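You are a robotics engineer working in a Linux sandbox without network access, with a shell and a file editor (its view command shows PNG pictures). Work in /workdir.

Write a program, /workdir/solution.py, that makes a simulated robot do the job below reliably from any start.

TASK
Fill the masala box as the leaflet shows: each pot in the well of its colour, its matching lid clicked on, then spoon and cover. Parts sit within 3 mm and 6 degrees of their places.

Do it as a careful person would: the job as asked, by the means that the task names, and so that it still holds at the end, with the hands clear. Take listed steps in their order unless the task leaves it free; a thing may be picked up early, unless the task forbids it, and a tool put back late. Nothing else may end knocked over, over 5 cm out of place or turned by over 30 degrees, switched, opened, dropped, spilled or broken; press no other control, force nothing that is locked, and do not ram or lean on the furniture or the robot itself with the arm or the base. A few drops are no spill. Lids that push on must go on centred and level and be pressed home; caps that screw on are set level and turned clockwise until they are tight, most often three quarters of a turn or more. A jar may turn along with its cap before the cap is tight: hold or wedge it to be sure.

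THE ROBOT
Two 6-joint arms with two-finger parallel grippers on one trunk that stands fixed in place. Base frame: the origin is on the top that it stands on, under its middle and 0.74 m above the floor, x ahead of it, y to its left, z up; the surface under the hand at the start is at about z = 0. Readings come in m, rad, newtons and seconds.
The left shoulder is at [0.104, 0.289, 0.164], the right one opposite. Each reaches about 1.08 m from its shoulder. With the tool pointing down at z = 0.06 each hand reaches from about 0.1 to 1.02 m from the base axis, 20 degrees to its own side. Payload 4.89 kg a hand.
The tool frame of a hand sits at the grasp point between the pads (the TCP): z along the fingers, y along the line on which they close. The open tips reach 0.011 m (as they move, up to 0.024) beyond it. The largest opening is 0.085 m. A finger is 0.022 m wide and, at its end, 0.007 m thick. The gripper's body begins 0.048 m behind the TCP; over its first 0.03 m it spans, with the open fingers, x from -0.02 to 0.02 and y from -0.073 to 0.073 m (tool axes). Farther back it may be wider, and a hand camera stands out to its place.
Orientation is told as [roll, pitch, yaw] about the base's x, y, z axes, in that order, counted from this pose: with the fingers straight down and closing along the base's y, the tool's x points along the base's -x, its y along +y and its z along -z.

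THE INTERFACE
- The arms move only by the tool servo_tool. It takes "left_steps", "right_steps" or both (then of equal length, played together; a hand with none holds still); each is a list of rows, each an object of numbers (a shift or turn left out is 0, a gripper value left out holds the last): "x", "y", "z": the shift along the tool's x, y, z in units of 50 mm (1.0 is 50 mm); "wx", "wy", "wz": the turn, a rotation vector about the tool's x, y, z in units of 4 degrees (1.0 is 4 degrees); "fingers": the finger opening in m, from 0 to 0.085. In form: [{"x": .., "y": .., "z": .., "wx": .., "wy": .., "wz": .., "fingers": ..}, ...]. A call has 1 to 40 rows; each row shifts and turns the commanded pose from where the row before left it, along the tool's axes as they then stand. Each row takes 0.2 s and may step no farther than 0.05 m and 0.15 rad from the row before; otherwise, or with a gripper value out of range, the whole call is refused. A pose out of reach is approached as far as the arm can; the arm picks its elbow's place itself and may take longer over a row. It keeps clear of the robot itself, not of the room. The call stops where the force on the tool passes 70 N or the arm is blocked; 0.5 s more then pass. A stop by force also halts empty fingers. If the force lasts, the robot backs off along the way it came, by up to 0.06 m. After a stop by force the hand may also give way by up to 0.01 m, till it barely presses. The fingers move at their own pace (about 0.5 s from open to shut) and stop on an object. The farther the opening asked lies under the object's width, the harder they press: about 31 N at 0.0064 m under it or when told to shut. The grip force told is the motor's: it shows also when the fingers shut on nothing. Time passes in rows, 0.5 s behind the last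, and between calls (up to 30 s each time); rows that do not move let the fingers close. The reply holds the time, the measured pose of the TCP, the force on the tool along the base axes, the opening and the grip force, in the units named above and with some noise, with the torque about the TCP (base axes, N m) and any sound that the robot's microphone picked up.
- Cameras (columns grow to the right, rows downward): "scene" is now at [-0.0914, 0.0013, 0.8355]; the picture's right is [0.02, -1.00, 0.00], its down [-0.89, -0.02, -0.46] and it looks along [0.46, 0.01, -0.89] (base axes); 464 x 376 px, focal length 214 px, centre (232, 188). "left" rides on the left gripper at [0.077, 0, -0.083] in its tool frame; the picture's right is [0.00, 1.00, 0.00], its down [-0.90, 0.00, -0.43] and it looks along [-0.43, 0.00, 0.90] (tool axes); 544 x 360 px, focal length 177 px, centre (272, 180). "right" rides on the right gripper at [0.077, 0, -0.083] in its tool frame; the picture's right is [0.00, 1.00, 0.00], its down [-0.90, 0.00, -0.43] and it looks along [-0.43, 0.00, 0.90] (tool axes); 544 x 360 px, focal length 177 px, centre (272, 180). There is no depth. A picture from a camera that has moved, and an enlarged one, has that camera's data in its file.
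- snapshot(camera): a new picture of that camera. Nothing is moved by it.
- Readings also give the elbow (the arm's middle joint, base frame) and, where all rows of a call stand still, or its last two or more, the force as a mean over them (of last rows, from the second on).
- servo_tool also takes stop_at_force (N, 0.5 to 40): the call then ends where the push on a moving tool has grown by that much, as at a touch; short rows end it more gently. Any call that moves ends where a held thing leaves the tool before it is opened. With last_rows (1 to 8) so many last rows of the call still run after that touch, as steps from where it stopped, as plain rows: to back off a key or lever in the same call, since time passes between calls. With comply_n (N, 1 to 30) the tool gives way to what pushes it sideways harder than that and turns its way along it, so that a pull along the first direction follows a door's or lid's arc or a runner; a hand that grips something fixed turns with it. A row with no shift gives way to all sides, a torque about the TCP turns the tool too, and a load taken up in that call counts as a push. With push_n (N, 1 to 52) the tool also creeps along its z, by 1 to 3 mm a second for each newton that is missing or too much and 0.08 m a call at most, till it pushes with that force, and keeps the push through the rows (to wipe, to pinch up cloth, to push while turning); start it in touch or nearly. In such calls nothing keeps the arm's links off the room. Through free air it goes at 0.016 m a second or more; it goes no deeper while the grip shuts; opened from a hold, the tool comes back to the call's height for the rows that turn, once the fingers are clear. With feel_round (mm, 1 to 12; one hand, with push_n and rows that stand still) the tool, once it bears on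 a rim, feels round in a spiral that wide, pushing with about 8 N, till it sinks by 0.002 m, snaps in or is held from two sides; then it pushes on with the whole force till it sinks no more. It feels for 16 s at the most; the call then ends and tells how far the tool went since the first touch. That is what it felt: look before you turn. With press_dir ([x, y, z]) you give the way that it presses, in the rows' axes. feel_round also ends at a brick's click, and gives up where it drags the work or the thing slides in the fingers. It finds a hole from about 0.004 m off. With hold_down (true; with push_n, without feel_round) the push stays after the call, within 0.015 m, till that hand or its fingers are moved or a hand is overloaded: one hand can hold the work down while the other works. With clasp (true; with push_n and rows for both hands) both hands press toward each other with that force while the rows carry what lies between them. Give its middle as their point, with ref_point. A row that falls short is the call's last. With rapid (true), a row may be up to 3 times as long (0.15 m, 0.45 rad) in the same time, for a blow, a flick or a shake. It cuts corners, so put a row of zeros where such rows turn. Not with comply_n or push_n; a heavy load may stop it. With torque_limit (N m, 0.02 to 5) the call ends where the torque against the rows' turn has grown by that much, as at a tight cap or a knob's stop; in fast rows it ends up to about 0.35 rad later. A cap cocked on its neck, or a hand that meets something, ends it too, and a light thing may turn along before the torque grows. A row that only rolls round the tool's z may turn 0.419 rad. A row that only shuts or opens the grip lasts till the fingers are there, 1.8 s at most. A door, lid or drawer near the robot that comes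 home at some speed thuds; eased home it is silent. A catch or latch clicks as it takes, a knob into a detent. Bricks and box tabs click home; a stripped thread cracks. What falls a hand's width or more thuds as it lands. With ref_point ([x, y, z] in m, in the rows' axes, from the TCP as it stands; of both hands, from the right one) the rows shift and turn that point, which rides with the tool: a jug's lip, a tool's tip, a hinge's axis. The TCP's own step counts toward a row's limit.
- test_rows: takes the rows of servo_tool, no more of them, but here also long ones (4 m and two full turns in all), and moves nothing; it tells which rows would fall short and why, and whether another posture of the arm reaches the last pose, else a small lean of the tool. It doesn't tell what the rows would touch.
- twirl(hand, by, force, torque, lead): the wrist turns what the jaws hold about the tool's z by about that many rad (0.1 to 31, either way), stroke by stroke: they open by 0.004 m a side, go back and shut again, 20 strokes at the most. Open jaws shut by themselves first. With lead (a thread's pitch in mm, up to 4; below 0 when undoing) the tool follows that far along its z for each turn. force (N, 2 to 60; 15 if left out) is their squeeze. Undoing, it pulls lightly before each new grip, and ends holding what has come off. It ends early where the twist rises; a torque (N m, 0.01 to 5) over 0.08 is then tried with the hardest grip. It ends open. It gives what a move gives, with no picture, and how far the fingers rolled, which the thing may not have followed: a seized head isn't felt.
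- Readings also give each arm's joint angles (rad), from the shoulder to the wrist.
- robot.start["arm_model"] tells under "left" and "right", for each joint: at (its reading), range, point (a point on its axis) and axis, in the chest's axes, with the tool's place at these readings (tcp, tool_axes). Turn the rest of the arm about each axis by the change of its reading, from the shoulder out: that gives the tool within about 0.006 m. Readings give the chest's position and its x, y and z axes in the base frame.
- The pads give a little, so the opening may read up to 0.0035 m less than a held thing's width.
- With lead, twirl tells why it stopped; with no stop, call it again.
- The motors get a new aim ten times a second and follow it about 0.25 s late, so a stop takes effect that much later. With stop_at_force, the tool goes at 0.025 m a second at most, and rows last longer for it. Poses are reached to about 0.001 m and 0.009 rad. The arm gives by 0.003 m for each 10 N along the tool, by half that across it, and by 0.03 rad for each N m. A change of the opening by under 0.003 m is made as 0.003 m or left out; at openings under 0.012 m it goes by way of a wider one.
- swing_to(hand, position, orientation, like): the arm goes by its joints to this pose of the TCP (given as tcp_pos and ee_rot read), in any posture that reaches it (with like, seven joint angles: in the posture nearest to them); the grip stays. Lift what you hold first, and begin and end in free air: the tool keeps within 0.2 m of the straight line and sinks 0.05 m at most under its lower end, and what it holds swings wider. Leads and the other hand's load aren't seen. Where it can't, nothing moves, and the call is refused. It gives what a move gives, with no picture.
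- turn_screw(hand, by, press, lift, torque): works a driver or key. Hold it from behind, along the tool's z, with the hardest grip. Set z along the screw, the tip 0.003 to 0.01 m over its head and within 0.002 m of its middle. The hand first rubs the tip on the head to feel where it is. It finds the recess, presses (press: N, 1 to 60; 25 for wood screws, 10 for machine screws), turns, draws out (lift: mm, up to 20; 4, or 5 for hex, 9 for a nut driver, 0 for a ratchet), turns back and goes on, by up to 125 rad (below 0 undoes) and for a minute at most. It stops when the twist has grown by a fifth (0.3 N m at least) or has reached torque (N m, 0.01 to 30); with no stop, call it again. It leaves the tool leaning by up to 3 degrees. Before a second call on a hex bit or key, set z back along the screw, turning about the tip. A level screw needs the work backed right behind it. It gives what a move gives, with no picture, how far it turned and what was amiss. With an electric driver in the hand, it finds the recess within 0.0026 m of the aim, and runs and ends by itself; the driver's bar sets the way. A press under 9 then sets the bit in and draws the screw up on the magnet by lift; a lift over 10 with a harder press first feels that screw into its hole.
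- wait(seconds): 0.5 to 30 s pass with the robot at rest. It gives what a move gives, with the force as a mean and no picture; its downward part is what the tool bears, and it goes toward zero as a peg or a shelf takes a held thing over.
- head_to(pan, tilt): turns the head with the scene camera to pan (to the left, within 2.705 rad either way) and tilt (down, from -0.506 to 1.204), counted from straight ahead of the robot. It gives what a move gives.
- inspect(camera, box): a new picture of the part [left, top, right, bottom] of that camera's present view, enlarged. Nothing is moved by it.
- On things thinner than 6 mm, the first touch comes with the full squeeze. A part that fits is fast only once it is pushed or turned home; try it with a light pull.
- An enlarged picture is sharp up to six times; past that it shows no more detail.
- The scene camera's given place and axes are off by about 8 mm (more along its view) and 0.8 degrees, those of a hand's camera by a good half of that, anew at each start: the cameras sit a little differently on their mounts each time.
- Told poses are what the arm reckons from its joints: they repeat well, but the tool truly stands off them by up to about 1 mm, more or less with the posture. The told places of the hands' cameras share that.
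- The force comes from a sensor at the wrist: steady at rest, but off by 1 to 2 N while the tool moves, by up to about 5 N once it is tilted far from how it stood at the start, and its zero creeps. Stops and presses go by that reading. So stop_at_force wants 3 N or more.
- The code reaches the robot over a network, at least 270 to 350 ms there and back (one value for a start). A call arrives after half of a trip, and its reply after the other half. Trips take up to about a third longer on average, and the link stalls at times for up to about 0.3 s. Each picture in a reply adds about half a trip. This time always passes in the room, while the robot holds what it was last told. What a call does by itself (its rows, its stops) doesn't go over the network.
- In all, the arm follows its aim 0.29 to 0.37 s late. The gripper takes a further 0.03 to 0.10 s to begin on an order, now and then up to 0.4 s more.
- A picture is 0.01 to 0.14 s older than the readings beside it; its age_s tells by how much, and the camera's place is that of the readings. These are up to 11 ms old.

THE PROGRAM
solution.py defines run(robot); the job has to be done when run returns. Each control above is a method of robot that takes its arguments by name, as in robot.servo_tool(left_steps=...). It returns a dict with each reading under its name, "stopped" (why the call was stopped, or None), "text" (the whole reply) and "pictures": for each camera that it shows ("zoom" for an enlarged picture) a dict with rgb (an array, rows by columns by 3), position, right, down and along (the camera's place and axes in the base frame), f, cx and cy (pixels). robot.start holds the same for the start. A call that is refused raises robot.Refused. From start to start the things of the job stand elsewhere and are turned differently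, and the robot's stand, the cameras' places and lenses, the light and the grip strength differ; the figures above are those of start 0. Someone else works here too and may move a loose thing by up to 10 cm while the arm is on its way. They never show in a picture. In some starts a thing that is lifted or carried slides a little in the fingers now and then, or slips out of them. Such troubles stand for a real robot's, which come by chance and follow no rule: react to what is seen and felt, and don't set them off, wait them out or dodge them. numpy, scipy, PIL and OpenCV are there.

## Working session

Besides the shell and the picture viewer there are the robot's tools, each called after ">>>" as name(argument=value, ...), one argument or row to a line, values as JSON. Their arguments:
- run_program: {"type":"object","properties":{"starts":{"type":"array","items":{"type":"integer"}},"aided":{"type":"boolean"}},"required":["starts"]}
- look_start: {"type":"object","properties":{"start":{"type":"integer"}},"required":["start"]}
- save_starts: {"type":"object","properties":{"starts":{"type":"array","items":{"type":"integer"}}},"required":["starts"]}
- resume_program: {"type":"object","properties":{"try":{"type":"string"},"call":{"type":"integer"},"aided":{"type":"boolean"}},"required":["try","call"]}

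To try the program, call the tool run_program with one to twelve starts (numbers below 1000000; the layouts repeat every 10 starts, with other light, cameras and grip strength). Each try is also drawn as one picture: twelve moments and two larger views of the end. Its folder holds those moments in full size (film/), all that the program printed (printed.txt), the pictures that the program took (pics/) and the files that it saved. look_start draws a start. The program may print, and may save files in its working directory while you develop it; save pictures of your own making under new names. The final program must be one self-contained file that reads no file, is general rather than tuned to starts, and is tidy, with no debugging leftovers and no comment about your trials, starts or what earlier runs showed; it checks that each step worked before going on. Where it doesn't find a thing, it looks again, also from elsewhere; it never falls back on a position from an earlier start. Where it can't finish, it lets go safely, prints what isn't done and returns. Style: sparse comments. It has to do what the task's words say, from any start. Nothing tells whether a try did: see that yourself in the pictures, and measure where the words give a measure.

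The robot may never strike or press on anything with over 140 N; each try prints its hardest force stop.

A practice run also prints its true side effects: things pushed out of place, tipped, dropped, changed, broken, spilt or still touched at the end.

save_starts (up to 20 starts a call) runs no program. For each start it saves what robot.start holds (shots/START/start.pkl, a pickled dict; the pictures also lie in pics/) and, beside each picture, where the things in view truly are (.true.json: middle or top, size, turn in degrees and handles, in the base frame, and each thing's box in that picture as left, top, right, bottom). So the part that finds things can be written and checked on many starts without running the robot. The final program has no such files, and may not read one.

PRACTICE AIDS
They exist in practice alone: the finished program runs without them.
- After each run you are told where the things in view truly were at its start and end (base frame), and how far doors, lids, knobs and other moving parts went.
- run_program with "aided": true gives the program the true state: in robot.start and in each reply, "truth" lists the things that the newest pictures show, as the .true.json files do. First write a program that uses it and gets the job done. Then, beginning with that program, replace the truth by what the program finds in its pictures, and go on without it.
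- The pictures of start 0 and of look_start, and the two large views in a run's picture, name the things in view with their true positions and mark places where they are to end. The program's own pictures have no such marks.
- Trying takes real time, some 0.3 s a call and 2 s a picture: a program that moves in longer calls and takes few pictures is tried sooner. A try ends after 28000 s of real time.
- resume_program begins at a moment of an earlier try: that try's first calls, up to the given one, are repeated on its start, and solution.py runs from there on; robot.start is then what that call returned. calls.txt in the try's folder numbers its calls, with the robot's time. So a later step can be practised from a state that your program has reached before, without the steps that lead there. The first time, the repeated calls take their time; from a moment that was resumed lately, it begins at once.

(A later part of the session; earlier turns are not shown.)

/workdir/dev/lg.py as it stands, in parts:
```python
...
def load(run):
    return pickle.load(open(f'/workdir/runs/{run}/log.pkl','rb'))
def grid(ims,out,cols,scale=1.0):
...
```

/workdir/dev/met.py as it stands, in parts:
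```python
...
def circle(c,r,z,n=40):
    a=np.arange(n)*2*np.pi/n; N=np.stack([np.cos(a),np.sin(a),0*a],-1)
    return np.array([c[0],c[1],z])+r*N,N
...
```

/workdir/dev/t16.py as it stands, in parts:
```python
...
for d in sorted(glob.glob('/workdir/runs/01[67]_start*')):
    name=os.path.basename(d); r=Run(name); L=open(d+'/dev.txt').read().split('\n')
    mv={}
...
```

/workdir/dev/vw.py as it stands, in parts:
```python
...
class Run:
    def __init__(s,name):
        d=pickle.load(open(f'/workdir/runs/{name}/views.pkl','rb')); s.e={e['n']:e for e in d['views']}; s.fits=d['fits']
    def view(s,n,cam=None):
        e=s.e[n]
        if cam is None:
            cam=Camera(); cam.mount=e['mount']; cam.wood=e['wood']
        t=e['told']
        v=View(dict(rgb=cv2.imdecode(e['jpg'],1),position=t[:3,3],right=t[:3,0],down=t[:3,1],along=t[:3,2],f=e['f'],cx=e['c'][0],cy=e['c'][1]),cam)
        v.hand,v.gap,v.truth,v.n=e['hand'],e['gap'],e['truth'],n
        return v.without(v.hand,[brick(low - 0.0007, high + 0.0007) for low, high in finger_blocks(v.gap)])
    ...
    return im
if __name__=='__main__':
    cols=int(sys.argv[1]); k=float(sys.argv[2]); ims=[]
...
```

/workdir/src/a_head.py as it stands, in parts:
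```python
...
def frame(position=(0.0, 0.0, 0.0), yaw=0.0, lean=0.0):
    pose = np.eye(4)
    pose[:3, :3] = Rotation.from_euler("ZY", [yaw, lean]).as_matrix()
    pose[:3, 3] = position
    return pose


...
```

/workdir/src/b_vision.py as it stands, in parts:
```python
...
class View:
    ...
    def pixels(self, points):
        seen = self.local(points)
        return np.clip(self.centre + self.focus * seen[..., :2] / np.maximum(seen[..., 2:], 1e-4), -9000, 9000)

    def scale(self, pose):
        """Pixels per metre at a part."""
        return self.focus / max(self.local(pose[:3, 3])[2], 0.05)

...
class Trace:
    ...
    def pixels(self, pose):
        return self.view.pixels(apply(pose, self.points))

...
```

>>> run_program(
  starts=[0,2,3,5,7,8,9,11],
  aided=true,
)

```text
start 0: the program ran to its end; ended at 471 s after 239 calls; force stops 0; side effects: none; picture: runs/018_start0/film.png
truly, at the start (base frame, m): masala box base middle [0.331, -0.008, 0.022], turned -178.0 degrees; turmeric pot middle [0.459, 0.329, 0.027], turned -90.0 degrees; chilli pot middle [0.388, 0.407, 0.027], turned -90.0 degrees; fenugreek pot middle [0.459, 0.173, 0.027], turned -90.0 degrees; cumin pot middle [0.388, 0.251, 0.027], turned -90.0 degrees; mustard pot middle [0.459, 0.407, 0.027], turned -90.0 degrees; salt pot middle [0.388, 0.329, 0.027], turned -90.0 degrees; rock salt pot middle [0.459, 0.251, 0.027], turned -90.0 degrees; wooden spice spoon middle [0.282, 0.407, 0.011], turned 0.0 degrees; masala box cover middle [0.354, -0.297, 0.042], turned -90.0 degrees; yellow spice lid middle [0.247, 0.251, 0.01], turned 90.0 degrees; red spice lid middle [0.318, 0.173, 0.01], turned 90.0 degrees; green spice lid middle [0.388, 0.173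, 0.01], turned 90.0 degrees; black spice lid middle [0.318, 0.251, 0.01], turned 90.0 degrees; white spice lid middle [0.249, 0.163, 0.01], turned -84.0 degrees; pink spice lid middle [0.284, 0.337, 0.01], turned -117.0 degrees
truly, at the end (base frame, m): masala box base middle [0.331, -0.008, 0.022], turned -178.0 degrees; turmeric pot middle [0.502, -0.047, 0.029], turned -87.0 degrees; chilli pot middle [0.482, 0.172, 0.027], turned -180.0 degrees; fenugreek pot middle [0.267, -0.08, 0.043], turned -113.0 degrees; cumin pot middle [0.331, 0.239, 0.027], turned 141.0 degrees; mustard pot middle [0.376, 0.124, 0.036], turned -2.0 degrees; salt pot middle [0.457, 0.348, 0.027], turned -120.0 degrees; rock salt pot middle [0.385, 0.198, 0.027], turned -98.0 degrees; wooden spice spoon middle [0.282, 0.407, 0.011], turned 0.0 degrees; masala box cover middle [0.354, -0.297, 0.042], turned -90.0 degrees; yellow spice lid middle [0.247, 0.251, 0.01], turned 90.0 degrees; red spice lid middle [0.299, 0.172, 0.01], turned 86.0 degrees; green spice lid middle [0.35, 0.159, 0.01], turned 81.0 degrees; brown spice lid middle [0.141, 0.294, 0.006], turned 97.0 degrees; black spice lid middle [0.296, 0.269, 0.01], turned 97.0 degrees; white spice lid middle [0.248, 0.163, 0.01], turned -83.0 degrees
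Stopped: data collected. Not done: yellow lid, red lid, green lid, brown lid, black lid, white lid, pink lid, spoon, cover.

start 2: the program ran to its end; ended at 810 s after 435 calls; force stops 0; side effects: none; picture: runs/018_start2/film.png
truly, at the start (base frame, m): masala box base middle [0.27, -0.085, 0.022], turned -70.0 degrees; turmeric pot middle [0.409, 0.279, 0.027], turned -90.0 degrees; chilli pot middle [0.338, 0.357, 0.027], turned -90.0 degrees; fenugreek pot middle [0.409, 0.123, 0.027], turned -90.0 degrees; cumin pot middle [0.338, 0.201, 0.027], turned -90.0 degrees; mustard pot middle [0.424, 0.356, 0.027], turned 8.0 degrees; salt pot middle [0.338, 0.279, 0.027], turned -90.0 degrees; rock salt pot middle [0.42, 0.189, 0.027], turned 17.0 degrees; wooden spice spoon middle [0.232, 0.357, 0.011], turned 0.0 degrees; masala box cover middle [0.305, -0.428, 0.042], turned 99.0 degrees; yellow spice lid middle [0.197, 0.201, 0.01], turned 90.0 degrees; red spice lid middle [0.268, 0.123, 0.01], turned 90.0 degrees; green spice lid middle [0.338, 0.123, 0.01], turned 90.0 degrees; brown spice lid middle [0.047, 0.261, 0.006], turned -85.0 degrees; black spice lid middle [0.268, 0.201, 0.01], turned 90.0 degrees; white spice lid middle [0.197, 0.123, 0.01], turned 90.0 degrees
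truly, at the end (base frame, m): masala box base middle [0.27, -0.084, 0.022], turned -69.0 degrees; turmeric pot middle [0.312, 0.001, 0.043], turned -100.0 degrees; chilli pot middle [0.335, -0.058, 0.043], turned -105.0 degrees; fenugreek pot middle [0.358, -0.122, 0.043], turned -135.0 degrees; cumin pot middle [0.251, -0.022, 0.043], turned -100.0 degrees; mustard pot middle [0.275, -0.084, 0.043], turned -14.0 degrees; salt pot middle [0.297, -0.146, 0.043], turned -115.0 degrees; rock salt pot middle [0.19, -0.045, 0.043], turned 7.0 degrees; wooden spice spoon middle [0.232, 0.357, 0.011], turned 0.0 degrees; masala box cover middle [0.305, -0.428, 0.042], turned 99.0 degrees; yellow spice lid middle [0.308, 0.078, 0.019], turned 88.0 degrees; red spice lid middle [0.38, 0.039, 0.006], turned -139.0 degrees; green spice lid middle [0.358, -0.122, 0.063], turned 56.0 degrees; brown spice lid middle [0.251, -0.022, 0.063], turned -63.0 degrees; black spice lid middle [0.24, 0.063, 0.014], turned 28.0 degrees; white spice lid middle [0.29, -0.042, 0.071], turned 104.0 degrees
CRASH ~~~~~~~~~~~^^^^^^^^^^^^^^^^^
  File "solution.py", line 1299, in _attend
    return _att(self, arm, part)
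  File "solution.py", line 1273, in new
    t = _time.process_time(); out = old(self, *a, **k)
                                    ~~~^^^^^^^^^^^^^^^
  File "solution.py", line 1024, in attend
    self.place(arm, part)
    ~~~~~~~~~~^^^^^^^^^^^
  File "solution.py", line 1340, in _drop_place
    t = _state["truth"][_name(part)]
        ~~~~~~~~~~~~~~~^^^^^^^^^^^^^
KeyError: 'pink spice lid'

start 3: the program ran to its end; ended at 621 s after 319 calls; force stops 0; side effects: none; picture: runs/018_start3/film.png
truly, at the start (base frame, m): masala box base middle [0.291, 0.089, 0.022], turned -86.0 degrees; turmeric pot middle [0.45, 0.435, 0.027], turned -89.0 degrees; chilli pot middle [0.378, 0.512, 0.027], turned -89.0 degrees; fenugreek pot middle [0.454, 0.279, 0.027], turned -89.0 degrees; cumin pot middle [0.382, 0.356, 0.027], turned -89.0 degrees; mustard pot middle [0.449, 0.513, 0.027], turned -89.0 degrees; salt pot middle [0.38, 0.434, 0.027], turned -89.0 degrees; rock salt pot middle [0.452, 0.357, 0.027], turned -89.0 degrees; wooden spice spoon middle [0.272, 0.509, 0.011], turned 1.0 degrees; masala box cover middle [0.276, -0.201, 0.042], turned -78.0 degrees; yellow spice lid middle [0.24, 0.353, 0.01], turned 91.0 degrees; red spice lid middle [0.313, 0.276, 0.01], turned 91.0 degrees; green spice lid middle [0.383, 0.278, 0.01], turned 91.0 degrees; brown spice lid middle [0.165, 0.514, 0.006], turned -151.0 degrees; black spice lid middle [0.311, 0.354, 0.01], turned 91.0 degrees; white spice lid middle [0.242, 0.275, 0.01], turned 91.0 degrees
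truly, at the end (base frame, m): masala box base middle [0.291, 0.089, 0.022], turned -86.0 degrees; turmeric pot middle [0.504, 0.184, 0.023], turned -1.0 degrees; chilli pot middle [0.361, 0.094, 0.043], turned -143.0 degrees; fenugreek pot middle [0.365, 0.026, 0.043], turned -143.0 degrees; cumin pot middle [0.271, 0.306, 0.027], turned 30.0 degrees; mustard pot middle [0.424, 0.45, 0.027], turned 95.0 degrees; salt pot middle [0.339, 0.331, 0.027], turned -142.0 degrees; rock salt pot middle [0.225, 0.152, 0.043], turned -82.0 degrees; wooden spice spoon middle [0.272, 0.509, 0.011], turned 1.0 degrees; masala box cover middle [0.276, -0.201, 0.042], turned -78.0 degrees; yellow spice lid middle [0.24, 0.353, 0.01], turned 92.0 degrees; red spice lid middle [0.313, 0.273, 0.01], turned 92.0 degrees; green spice lid middle [0.382, 0.28, 0.01], turned 91.0 degrees; brown spice lid middle [0.165, 0.514, 0.006], turned -151.0 degrees; black spice lid middle [0.288, 0.374, 0.01], turned 91.0 degrees; white spice lid middle [0.238, 0.272, 0.01], turned 90.0 degrees
Stopped: data collected. Not done: yellow lid, red lid, green lid, brown lid, black lid, white lid, pink lid, spoon, cover.

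start 5: the program ran to its end; ended at 841 s after 437 calls; force stops 0; side effects: none; picture: runs/018_start5/film.png
truly, at the start (base frame, m): masala box base middle [0.253, -0.039, 0.022], turned -82.0 degrees; turmeric pot middle [0.409, 0.329, 0.027], turned -90.0 degrees; chilli pot middle [0.338, 0.394, 0.027], turned -177.0 degrees; fenugreek pot middle [0.426, 0.181, 0.027], turned 81.0 degrees; cumin pot middle [0.338, 0.251, 0.027], turned -90.0 degrees; mustard pot middle [0.409, 0.407, 0.027], turned -90.0 degrees; salt pot middle [0.338, 0.329, 0.027], turned -90.0 degrees; rock salt pot middle [0.409, 0.251, 0.027], turned -90.0 degrees; wooden spice spoon middle [0.232, 0.407, 0.011], turned 0.0 degrees; masala box cover middle [0.317, -0.338, 0.042], turned -91.0 degrees; yellow spice lid middle [0.197, 0.251, 0.01], turned 90.0 degrees; red spice lid middle [0.268, 0.173, 0.01], turned 90.0 degrees; green spice lid middle [0.338, 0.173, 0.01], turned 90.0 degrees; black spice lid middle [0.268, 0.251, 0.01], turned 90.0 degrees; white spice lid middle [0.197, 0.173, 0.01], turned 90.0 degrees; pink spice lid middle [0.256, 0.343, 0.01], turned -173.0 degrees
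truly, at the end (base frame, m): masala box base middle [0.253, -0.039, 0.022], turned -82.0 degrees; turmeric pot middle [0.314, 0.035, 0.043], turned -97.0 degrees; chilli pot middle [0.322, -0.029, 0.043], turned 106.0 degrees; fenugreek pot middle [0.332, -0.095, 0.043], turned 58.0 degrees; cumin pot middle [0.249, 0.026, 0.043], turned -97.0 degrees; mustard pot middle [0.258, -0.039, 0.043], turned -127.0 degrees; salt pot middle [0.267, -0.105, 0.043], turned -127.0 degrees; rock salt pot middle [0.184, 0.017, 0.043], turned -97.0 degrees; wooden spice spoon middle [0.195, 0.081, 0.031], turned -52.0 degrees; masala box cover middle [0.317, -0.338, 0.042], turned -91.0 degrees; yellow spice lid middle [0.293, 0.108, 0.013], turned -21.0 degrees; red spice lid middle [0.394, 0.05, 0.006], turned 178.0 degrees; green spice lid middle [0.379, 0.018, 0.023], turned 54.0 degrees; brown spice lid middle [0.237, 0.078, 0.026], turned 17.0 degrees; black spice lid middle [0.258, -0.039, 0.063], turned 56.0 degrees; white spice lid middle [0.265, 0.045, 0.06], turned 71.0 degrees
Stopped: data collected. Not done: cover.

start 7: the program ran to its end; ended at 883 s after 487 calls; force stops 0; side effects: none; picture: runs/018_start7/film.png
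truly, at the start (base frame, m): masala box base middle [0.323, -0.065, 0.022], turned -90.0 degrees; turmeric pot middle [0.459, 0.279, 0.027], turned -90.0 degrees; chilli pot middle [0.388, 0.357, 0.027], turned -90.0 degrees; fenugreek pot middle [0.459, 0.123, 0.027], turned -90.0 degrees; cumin pot middle [0.388, 0.201, 0.027], turned -90.0 degrees; mustard pot middle [0.459, 0.357, 0.027], turned -90.0 degrees; salt pot middle [0.388, 0.279, 0.027], turned -90.0 degrees; rock salt pot middle [0.459, 0.201, 0.027], turned -90.0 degrees; wooden spice spoon middle [0.282, 0.357, 0.011], turned 0.0 degrees; masala box cover middle [0.338, -0.389, 0.042], turned 46.0 degrees; yellow spice lid middle [0.247, 0.201, 0.01], turned 90.0 degrees; red spice lid middle [0.318, 0.123, 0.01], turned 90.0 degrees; green spice lid middle [0.388, 0.123, 0.01], turned 90.0 degrees; black spice lid middle [0.318, 0.201, 0.01], turned 90.0 degrees; white spice lid middle [0.247, 0.123, 0.01], turned 90.0 degrees; pink spice lid middle [0.318, 0.279, 0.01], turned 90.0 degrees
truly, at the end (base frame, m): masala box base middle [0.323, -0.065, 0.022], turned -90.0 degrees; turmeric pot middle [0.393, 0.001, 0.043], turned -90.0 degrees; chilli pot middle [0.394, -0.065, 0.043], turned -136.0 degrees; fenugreek pot middle [0.394, -0.131, 0.043], turned -135.0 degrees; cumin pot middle [0.327, 0.001, 0.043], turned -90.0 degrees; mustard pot middle [0.328, -0.066, 0.043], turned -135.0 degrees; salt pot middle [0.327, -0.131, 0.043], turned -135.0 degrees; rock salt pot middle [0.262, 0.001, 0.043], turned -85.0 degrees; wooden spice spoon middle [0.257, -0.099, 0.045], turned -90.0 degrees; masala box cover middle [0.338, -0.389, 0.042], turned 46.0 degrees; yellow spice lid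 middle [0.272, 0.168, 0.016], turned 86.0 degrees; red spice lid middle [0.332, 0.118, 0.01], turned 95.0 degrees; green spice lid middle [0.376, 0.074, 0.017], turned -15.0 degrees; brown spice lid middle [0.232, 0.115, 0.021], turned 177.0 degrees; black spice lid middle [0.335, 0.107, 0.022], turned 80.0 degrees; white spice lid middle [0.247, 0.123, 0.01], turned 90.0 degrees
Stopped: data collected. Not done: white lid, cover.

start 8: the program ran to its end; ended at 546 s after 286 calls; force stops 0; side effects: none; picture: runs/018_start8/film.png
truly, at the start (base frame, m): masala box base middle [0.286, -0.031, 0.022], turned 98.0 degrees; turmeric pot middle [0.459, 0.329, 0.027], turned -90.0 degrees; chilli pot middle [0.388, 0.419, 0.027], turned 114.0 degrees; fenugreek pot middle [0.459, 0.173, 0.027], turned -90.0 degrees; cumin pot middle [0.388, 0.251, 0.027], turned -90.0 degrees; mustard pot middle [0.459, 0.407, 0.027], turned -90.0 degrees; salt pot middle [0.388, 0.329, 0.027], turned -90.0 degrees; rock salt pot middle [0.459, 0.251, 0.027], turned -90.0 degrees; wooden spice spoon middle [0.282, 0.407, 0.011], turned 0.0 degrees; masala box cover middle [0.38, -0.386, 0.042], turned -93.0 degrees; yellow spice lid middle [0.247, 0.251, 0.01], turned 90.0 degrees; red spice lid middle [0.318, 0.173, 0.01], turned 90.0 degrees; green spice lid middle [0.388, 0.173, 0.01], turned 90.0 degrees; brown spice lid middle [0.138, 0.275, 0.006], turned -146.0 degrees; black spice lid middle [0.318, 0.251, 0.01], turned 90.0 degrees; white spice lid middle [0.247, 0.173, 0.01], turned 90.0 degrees
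truly, at the end (base frame, m): masala box base middle [0.286, -0.031, 0.022], turned 98.0 degrees; turmeric pot middle [0.227, -0.107, 0.043], turned -97.0 degrees; chilli pot middle [0.32, 0.278, 0.027], turned 94.0 degrees; fenugreek pot middle [0.296, 0.107, 0.029], turned -164.0 degrees; cumin pot middle [0.356, -0.032, 0.066], turned -98.0 degrees; mustard pot middle [0.375, 0.264, 0.027], turned 161.0 degrees; salt pot middle [0.363, 0.115, 0.029], turned -85.0 degrees; rock salt pot middle [0.466, 0.255, 0.027], turned -101.0 degrees; wooden spice spoon middle [0.282, 0.407, 0.011], turned 0.0 degrees; masala box cover middle [0.38, -0.386, 0.042], turned -93.0 degrees; yellow spice lid middle [0.247, 0.251, 0.01], turned 90.0 degrees; red spice lid middle [0.318, 0.173, 0.01], turned 90.0 degrees; green spice lid middle [0.388, 0.173, 0.01], turned 90.0 degrees; brown spice lid middle [0.138, 0.275, 0.006], turned -146.0 degrees; black spice lid middle [0.318, 0.231, 0.01], turned 91.0 degrees; white spice lid middle [0.247, 0.173, 0.01], turned 90.0 degrees
Stopped: data collected. Not done: pink pot, yellow lid, red lid, green lid, brown lid, black lid, white lid, pink lid, spoon, cover.

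start 9: the program ran to its end; ended at 555 s after 280 calls; force stops 0; side effects: none; picture: runs/018_start9/film.png
truly, at the start (base frame, m): masala box base middle [0.316, 0.072, 0.022], turned -87.0 degrees; turmeric pot middle [0.459, 0.429, 0.027], turned -90.0 degrees; chilli pot middle [0.388, 0.507, 0.027], turned -90.0 degrees; fenugreek pot middle [0.459, 0.273, 0.027], turned -90.0 degrees; cumin pot middle [0.388, 0.351, 0.027], turned -90.0 degrees; mustard pot middle [0.462, 0.517, 0.027], turned 107.0 degrees; salt pot middle [0.388, 0.429, 0.027], turned -90.0 degrees; rock salt pot middle [0.459, 0.351, 0.027], turned -90.0 degrees; wooden spice spoon middle [0.282, 0.507, 0.011], turned 0.0 degrees; masala box cover middle [0.256, -0.23, 0.042], turned -175.0 degrees; yellow spice lid middle [0.247, 0.351, 0.01], turned 90.0 degrees; red spice lid middle [0.318, 0.273, 0.01], turned 90.0 degrees; green spice lid middle [0.388, 0.273, 0.01], turned 90.0 degrees; brown spice lid middle [0.247, 0.429, 0.01], turned 90.0 degrees; black spice lid middle [0.318, 0.351, 0.01], turned 90.0 degrees; white spice lid middle [0.247, 0.273, 0.01], turned 90.0 degrees
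truly, at the end (base frame, m): masala box base middle [0.316, 0.072, 0.022], turned -87.0 degrees; turmeric pot middle [0.382, 0.141, 0.043], turned -87.0 degrees; chilli pot middle [0.386, 0.075, 0.043], turned 175.0 degrees; fenugreek pot middle [0.494, 0.041, 0.023], turned -84.0 degrees; cumin pot middle [0.33, 0.267, 0.027], turned 164.0 degrees; mustard pot middle [0.423, 0.303, 0.034], turned 109.0 degrees; salt pot middle [0.497, 0.192, 0.023], turned -157.0 degrees; rock salt pot middle [0.458, 0.347, 0.027], turned -42.0 degrees; wooden spice spoon middle [0.282, 0.507, 0.011], turned 0.0 degrees; masala box cover middle [0.256, -0.23, 0.042], turned -175.0 degrees; yellow spice lid middle [0.247, 0.351, 0.01], turned 90.0 degrees; red spice lid middle [0.287, 0.283, 0.01], turned 97.0 degrees; green spice lid middle [0.394, 0.273, 0.01], turned 95.0 degrees; brown spice lid middle [0.247, 0.429, 0.01], turned 90.0 degrees; black spice lid middle [0.318, 0.351, 0.01], turned 90.0 degrees; white spice lid middle [0.236, 0.272, 0.01], turned 95.0 degrees
Stopped: data collected. Not done: yellow lid, red lid, green lid, brown lid, black lid, white lid, pink lid, spoon, cover.

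start 11: the program ran to its end; ended at 541 s after 275 calls; force stops 0; side effects: none; picture: runs/018_start11/film.png
truly, at the start (base frame, m): masala box base middle [0.208, -0.109, 0.022], turned 96.0 degrees; turmeric pot middle [0.409, 0.279, 0.027], turned -90.0 degrees; chilli pot middle [0.338, 0.357, 0.027], turned -90.0 degrees; fenugreek pot middle [0.409, 0.123, 0.027], turned -90.0 degrees; cumin pot middle [0.338, 0.201, 0.027], turned -90.0 degrees; mustard pot middle [0.425, 0.366, 0.027], turned -42.0 degrees; salt pot middle [0.338, 0.279, 0.027], turned -90.0 degrees; rock salt pot middle [0.409, 0.201, 0.027], turned -90.0 degrees; wooden spice spoon middle [0.251, 0.352, 0.011], turned -1.0 degrees; masala box cover middle [0.34, -0.457, 0.042], turned 96.0 degrees; yellow spice lid middle [0.197, 0.201, 0.01], turned 90.0 degrees; red spice lid middle [0.268, 0.123, 0.01], turned 90.0 degrees; green spice lid middle [0.338, 0.123, 0.01], turned 90.0 degrees; brown spice lid middle [0.074, 0.272, 0.006], turned -175.0 degrees; black spice lid middle [0.268, 0.201, 0.01], turned 90.0 degrees; white spice lid middle [0.197, 0.123, 0.01], turned 90.0 degrees
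truly, at the end (base frame, m): masala box base middle [0.208, -0.109, 0.022], turned 96.0 degrees; turmeric pot middle [0.145, -0.183, 0.043], turned -99.0 degrees; chilli pot middle [0.138, -0.117, 0.043], turned -129.0 degrees; fenugreek pot middle [0.131, -0.05, 0.043], turned -130.0 degrees; cumin pot middle [0.211, -0.176, 0.043], turned -94.0 degrees; mustard pot middle [0.205, -0.11, 0.043], turned -81.0 degrees; salt pot middle [0.197, -0.044, 0.043], turned -129.0 degrees; rock salt pot middle [0.277, -0.169, 0.043], turned -99.0 degrees; wooden spice spoon middle [0.251, 0.352, 0.011], turned -1.0 degrees; masala box cover middle [0.34, -0.457, 0.042], turned 96.0 degrees; yellow spice lid middle [0.161, -0.09, 0.059], turned 140.0 degrees; red spice lid middle [0.266, 0.119, 0.01], turned -153.0 degrees; green spice lid middle [0.339, 0.122, 0.01], turned 100.0 degrees; brown spice lid middle [0.074, 0.272, 0.006], turned -175.0 degrees; black spice lid middle [0.268, 0.201, 0.01], turned 90.0 degrees; white spice lid middle [0.197, 0.123, 0.01], turned 90.0 degrees
Stopped: row 2 steps farther than a row can; nothing moved. Not done: red lid, green lid, brown lid, black lid, white lid, pink lid, spoon, cover.
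```

```bash
cd /workdir; grep -E "DROPPED" runs/018_start*/dev.txt | sed -E 's/runs\/018_start//; s/\/dev.txt//; s/DROPPED //; s/ [0-9]+s\]/]/' | cut -c1-170; grep -E "SETBACK" runs/018_start*/dev.txt | grep -v -E "purpose|collected" | sed -E 's/runs\/018_start//; s/\/dev.txt//' | cut -c1-170
```

```text
0:[66] yellow pot at (456.0,-75.7) -> (502.0,-47.0,29.0) tilt 161 foot -0.002 rel box (-169.6,42.7) views [60, 63, 66]
0:[90] red pot at (387.8,25.1) -> (416.0,146.0,37.0) tilt 85 foot 0.005 rel box (-89.3,-152.8) views [81, 84, 87, 90]
0:[111] green pot at (429.0,116.2) -> (471.0,172.0,27.0) tilt 0 foot 0.004 rel box (-145.0,-177.1) views [105, 108, 111]
0:[168] brown pot at (429.1,86.3) -> (387.0,194.0,39.0) tilt 89 foot 0.012 rel box (-61.3,-201.8) views [162, 165, 168]
0:[192] black pot at (408.3,116.2) -> (376.0,124.0,36.0) tilt 118 foot 0.002 rel box (-48.3,-132.1) views [183, 186, 189, 192]
0:[216] white pot at (347.3,137.6) -> (457.0,348.0,27.0) tilt 90 foot 0.001 rel box (-135.7,-353.7) views [207, 210, 213, 216]
0:[237] pink pot at (452.1,110.1) -> (385.0,198.0,27.0) tilt 180 foot 0.004 rel box (-59.5,-205.8) views [231, 234, 237]
11:[186] yellow lid at (168.5,-132.4) -> (168.0,-77.0,65.0) tilt 78 foot 0.029 rel box (37.1,36.2) views [177, 180, 183, 186]
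11:[210] red lid at (253.7,98.5) -> (268.0,121.0,10.0) tilt 0 foot 0.004 rel box (223.8,-83.6) views [201, 204, 207, 210]
2:[184] yellow lid at (364.6,21.2) -> (309.0,78.0,19.0) tilt 25 foot 0.002 rel box (-138.4,92.3) views [175, 178, 181, 184]
2:[208] red lid at (349.4,-4.0) -> (380.0,39.0,6.0) tilt 180 foot 0.0 rel box (-77.2,145.3) views [199, 202, 205, 208]
2:[232] green lid at (360.7,61.0) -> (341.0,124.0,10.0) tilt 0 foot 0.004 rel box (-170.5,138.2) views [223, 226, 229, 232]
2:[320] brown lid at (116.7,149.4) -> (82.0,194.0,6.0) tilt 0 foot 0.0 rel box (-325.7,-79.8) views [311, 314, 317, 320]
2:[387] black lid at (300.1,-22.4) -> (240.0,64.0,14.0) tilt 161 foot -0.003 rel box (-148.8,23.4) views [378, 381, 384, 387]
2:[411] white lid at (333.2,-118.5) -> (290.0,-42.0,71.0) tilt 30 foot 0.05 rel box (-32.0,33.1) views [402, 405, 408, 411]
3:[69] yellow pot at (411.0,164.0) -> (452.0,175.0,23.0) tilt 90 foot -0.006 rel box (-73.9,166.0) views [60, 63, 66, 69]
3:[93] red pot at (387.4,409.1) -> (381.0,479.0,27.0) tilt 0 foot 0.004 rel box (-381.9,115.1) views [84, 87, 90, 93]
3:[149] green pot at (421.8,88.1) -> (448.0,145.0,23.0) tilt 0 foot 0.0 rel box (-44.3,160.0) views [143, 146, 149]
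3:[209] brown pot at (355.8,216.4) -> (390.0,372.0,27.0) tilt 90 foot -0.005 rel box (-274.6,117.3) views [200, 203, 206, 209]
3:[233] black pot at (401.7,320.7) -> (424.0,450.0,27.0) tilt 90 foot -0.005 rel box (-350.2,156.3) views [224, 227, 230, 233]
3:[257] white pot at (366.5,231.1) -> (338.0,331.0,27.0) tilt 90 foot -0.005 rel box (-237.1,62.7) views [248, 251, 254, 257]
3:[281] pink pot at (387.4,283.1) -> (438.0,340.0,27.0) tilt 0 foot 0.004 rel box (-239.5,163.1) views [272, 275, 278, 281]
5:[186] yellow lid at (321.2,-17.8) -> (293.0,108.0,13.0) tilt 164 foot -0.002 rel box (-139.5,59.2) views [177, 180, 183, 186]
5:[210] red lid at (343.7,-6.9) -> (394.0,50.0,6.0) tilt 180 foot 0.0 rel box (-68.1,151.2) views [201, 204, 207, 210]
5:[231] green lid at (381.3,-53.8) -> (379.0,18.0,23.0) tilt 10 foot 0.01 rel box (-38.4,131.9) views [225, 228, 231]
5:[255] brown lid at (273.2,9.4) -> (237.0,78.0,26.0) tilt 59 foot -0.006 rel box (-117.5,-0.4) views [246, 249, 252, 255]
5:[279] black lid at (282.1,105.9) -> (278.0,162.0,10.0) tilt 0 foot 0.004 rel box (-195.0,51.8) views [270, 273, 276, 279]
5:[345] white lid at (275.7,-19.7) -> (264.0,43.0,61.0) tilt 45 foot 0.035 rel box (-79.4,21.5) views [336, 339, 342, 345]
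5:[369] pink lid at (251.3,241.9) -> (256.0,343.0,10.0) tilt 0 foot 0.004 rel box (-377.7,54.4) views [360, 363, 366, 369]
5:[435] spoon at (216.9,-12.1) -> (195.0,81.0,31.0) tilt 32 foot -0.001 rel box (-126.2,-41.4) views [426, 429, 432, 435]
7:[210] yellow lid at (314.5,134.7) -> (272.0,168.0,16.0) tilt 14 foot 0.002 rel box (-232.5,-52.0) views [201, 204, 207, 210]
7:[234] red lid at (367.8,52.9) -> (337.0,117.0,16.0) tilt 14 foot 0.003 rel box (-181.5,13.0) views [225, 228, 231, 234]
7:[261] green lid at (426.4,-38.2) -> (376.0,74.0,17.0) tilt 154 foot -0.003 rel box (-138.5,52.0) views [255, 258, 261]
7:[285] brown lid at (285.9,86.0) -> (232.0,115.0,21.0) tilt 25 foot 0.0 rel box (-179.5,-92.0) views [276, 279, 282, 285]
7:[309] black lid at (347.5,33.2) -> (335.0,107.0,22.0) tilt 18 foot 0.006 rel box (-171.5,11.0) views [300, 303, 306, 309]
7:[375] pink lid at (316.4,149.3) -> (318.0,279.0,10.0) tilt 0 foot 0.004 rel box (-343.5,-6.2) views [366, 369, 372, 375]
7:[442] spoon at (285.9,286.4) -> (294.0,340.0,11.0) tilt 0 foot 0.004 rel box (-404.6,-29.4) views [433, 436, 439, 442]
8:[69] yellow pot at (433.2,265.4) -> (459.0,328.0,27.0) tilt 0 foot 0.004 rel box (330.0,-221.9) views [60, 63, 66, 69]
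8:[129] red pot at (348.0,259.2) -> (320.0,278.0,27.0) tilt 90 foot 0.0 rel box (300.6,-77.3) views [120, 123, 126, 129]
8:[153] green pot at (287.6,37.2) -> (329.0,111.0,29.0) tilt 66 foot -0.005 rel box (134.1,-62.0) views [144, 147, 150, 153]
8:[177] brown pot at (347.2,-103.1) -> (356.0,-32.0,66.0) tilt 0 foot 0.043 rel box (-11.3,-68.0) views [168, 171, 174, 177]
8:[201] black pot at (389.3,152.7) -> (375.0,264.0,27.0) tilt 90 foot 0.0 rel box (278.8,-129.7) views [192, 195, 198, 201]
8:[225] white pot at (334.5,60.8) -> (363.0,115.0,29.0) tilt 84 foot 0.0 rel box (133.1,-96.2) views [216, 219, 222, 225]
9:[66] yellow pot at (452.3,366.0) -> (460.0,431.0,27.0) tilt 0 foot 0.004 rel box (-349.7,166.2) views [60, 63, 66]
9:[125] red pot at (394.1,407.6) -> (391.0,482.0,27.0) tilt 0 foot 0.004 rel box (-405.0,100.8) views [116, 119, 122, 125]
9:[182] green pot at (430.0,-27.2) -> (494.0,41.0,23.0) tilt 180 foot 0.0 rel box (41.2,176.7) views [176, 179, 182]
9:[206] brown pot at (369.4,140.7) -> (350.0,264.0,27.0) tilt 90 foot -0.005 rel box (-190.1,46.4) views [197, 200, 203, 206]
9:[230] black pot at (413.1,279.5) -> (426.0,306.0,34.0) tilt 29 foot -0.001 rel box (-227.4,124.8) views [221, 224, 227, 230]
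9:[254] white pot at (380.6,170.2) -> (497.0,192.0,23.0) tilt 90 foot -0.009 rel box (-109.3,188.8) views [245, 248, 251, 254]
9:[278] pink pot at (401.5,272.5) -> (458.0,347.0,27.0) tilt 90 foot -0.005 rel box (-266.4,159.3) views [269, 272, 275, 278]
11:[244 479s] SETBACK the red lid did not go in
11:[252 492s] SETBACK the red lid did not go in
7:[68 130s] SETBACK the red pot is not where it was
7:[239 445s] SETBACK the fingers met something beside the green lid
7:[312 582s] SETBACK the white lid is not where it was
7:[332 610s] SETBACK the white lid was not found
7:[351 643s] SETBACK the white lid was not found
7:[476 866s] SETBACK the spoon did not go in
8:[228 443s] SETBACK the pink pot is not where it was
8:[255 490s] SETBACK the left hand did not arrive (stopped in row 5 (left hand): the held thing left the tool; the commanded pose is now the measured one)
8:[283 542s] SETBACK the left hand did not arrive (stopped in row 5 (left hand): the held thing left the tool; the commanded pose is now the measured one)
```

```bash
cd /workdir/dev; cat > dd.py <<'E'
from vw import *
import os
def cases(pat='018'):
    for d in sorted(glob.glob(f'/workdir/runs/{pat}_start*')):
        name=os.path.basename(d); r=Run(name)
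        for D in pickle.load(open(d+'/views.pkl','rb'))['dumps']:
            D['run']=r; D['id']=name.split('start')[1]+':%d'%D['views'][-1]; D['t']=D['truth'][D['name']]; yield D
def crop(v,p,half=0.05,size=170,items=()):
    u=v.pixels(np.array([p]))[0]; k=size/(2*half*v.scale(frame(p)))
    M=np.array([[k,0,size/2-k*u[0]],[0,k,size/2-k*u[1]]])
    im=cv2.warpAffine((255*(v.rgb/255.)**0.8).astype(np.uint8),M,(size,size),flags=cv2.INTER_CUBIC)
    for j,P in enumerate(items):
        for w in v.pixels(P)@M[:,:2].T+M[:,2]: cv2.circle(im,tuple(np.round(w*16).astype(int)),12,[(0,255,0),(255,0,255),(0,255,255)][j%3],-1,cv2.LINE_AA,4)
    return im
if __name__=='__main__':
    ims=[]
    for D in cases():
        if sys.argv[1] in D['part'] and D['t']['tilt']>3:
            row=[crop(D['run'].view(n),D['t']['centre']) for n in D['views']]+[np.zeros((170,170,3),np.uint8)]*(4-len(D['views']))
            cv2.putText(row[0],D['id']+' t%d'%D['t']['tilt'],(2,14),0,.5,(255,255,0),1); ims+=row
    grid(ims,'a.png',8)
E
python3 dd.py pot
```

```text
(no output)
```

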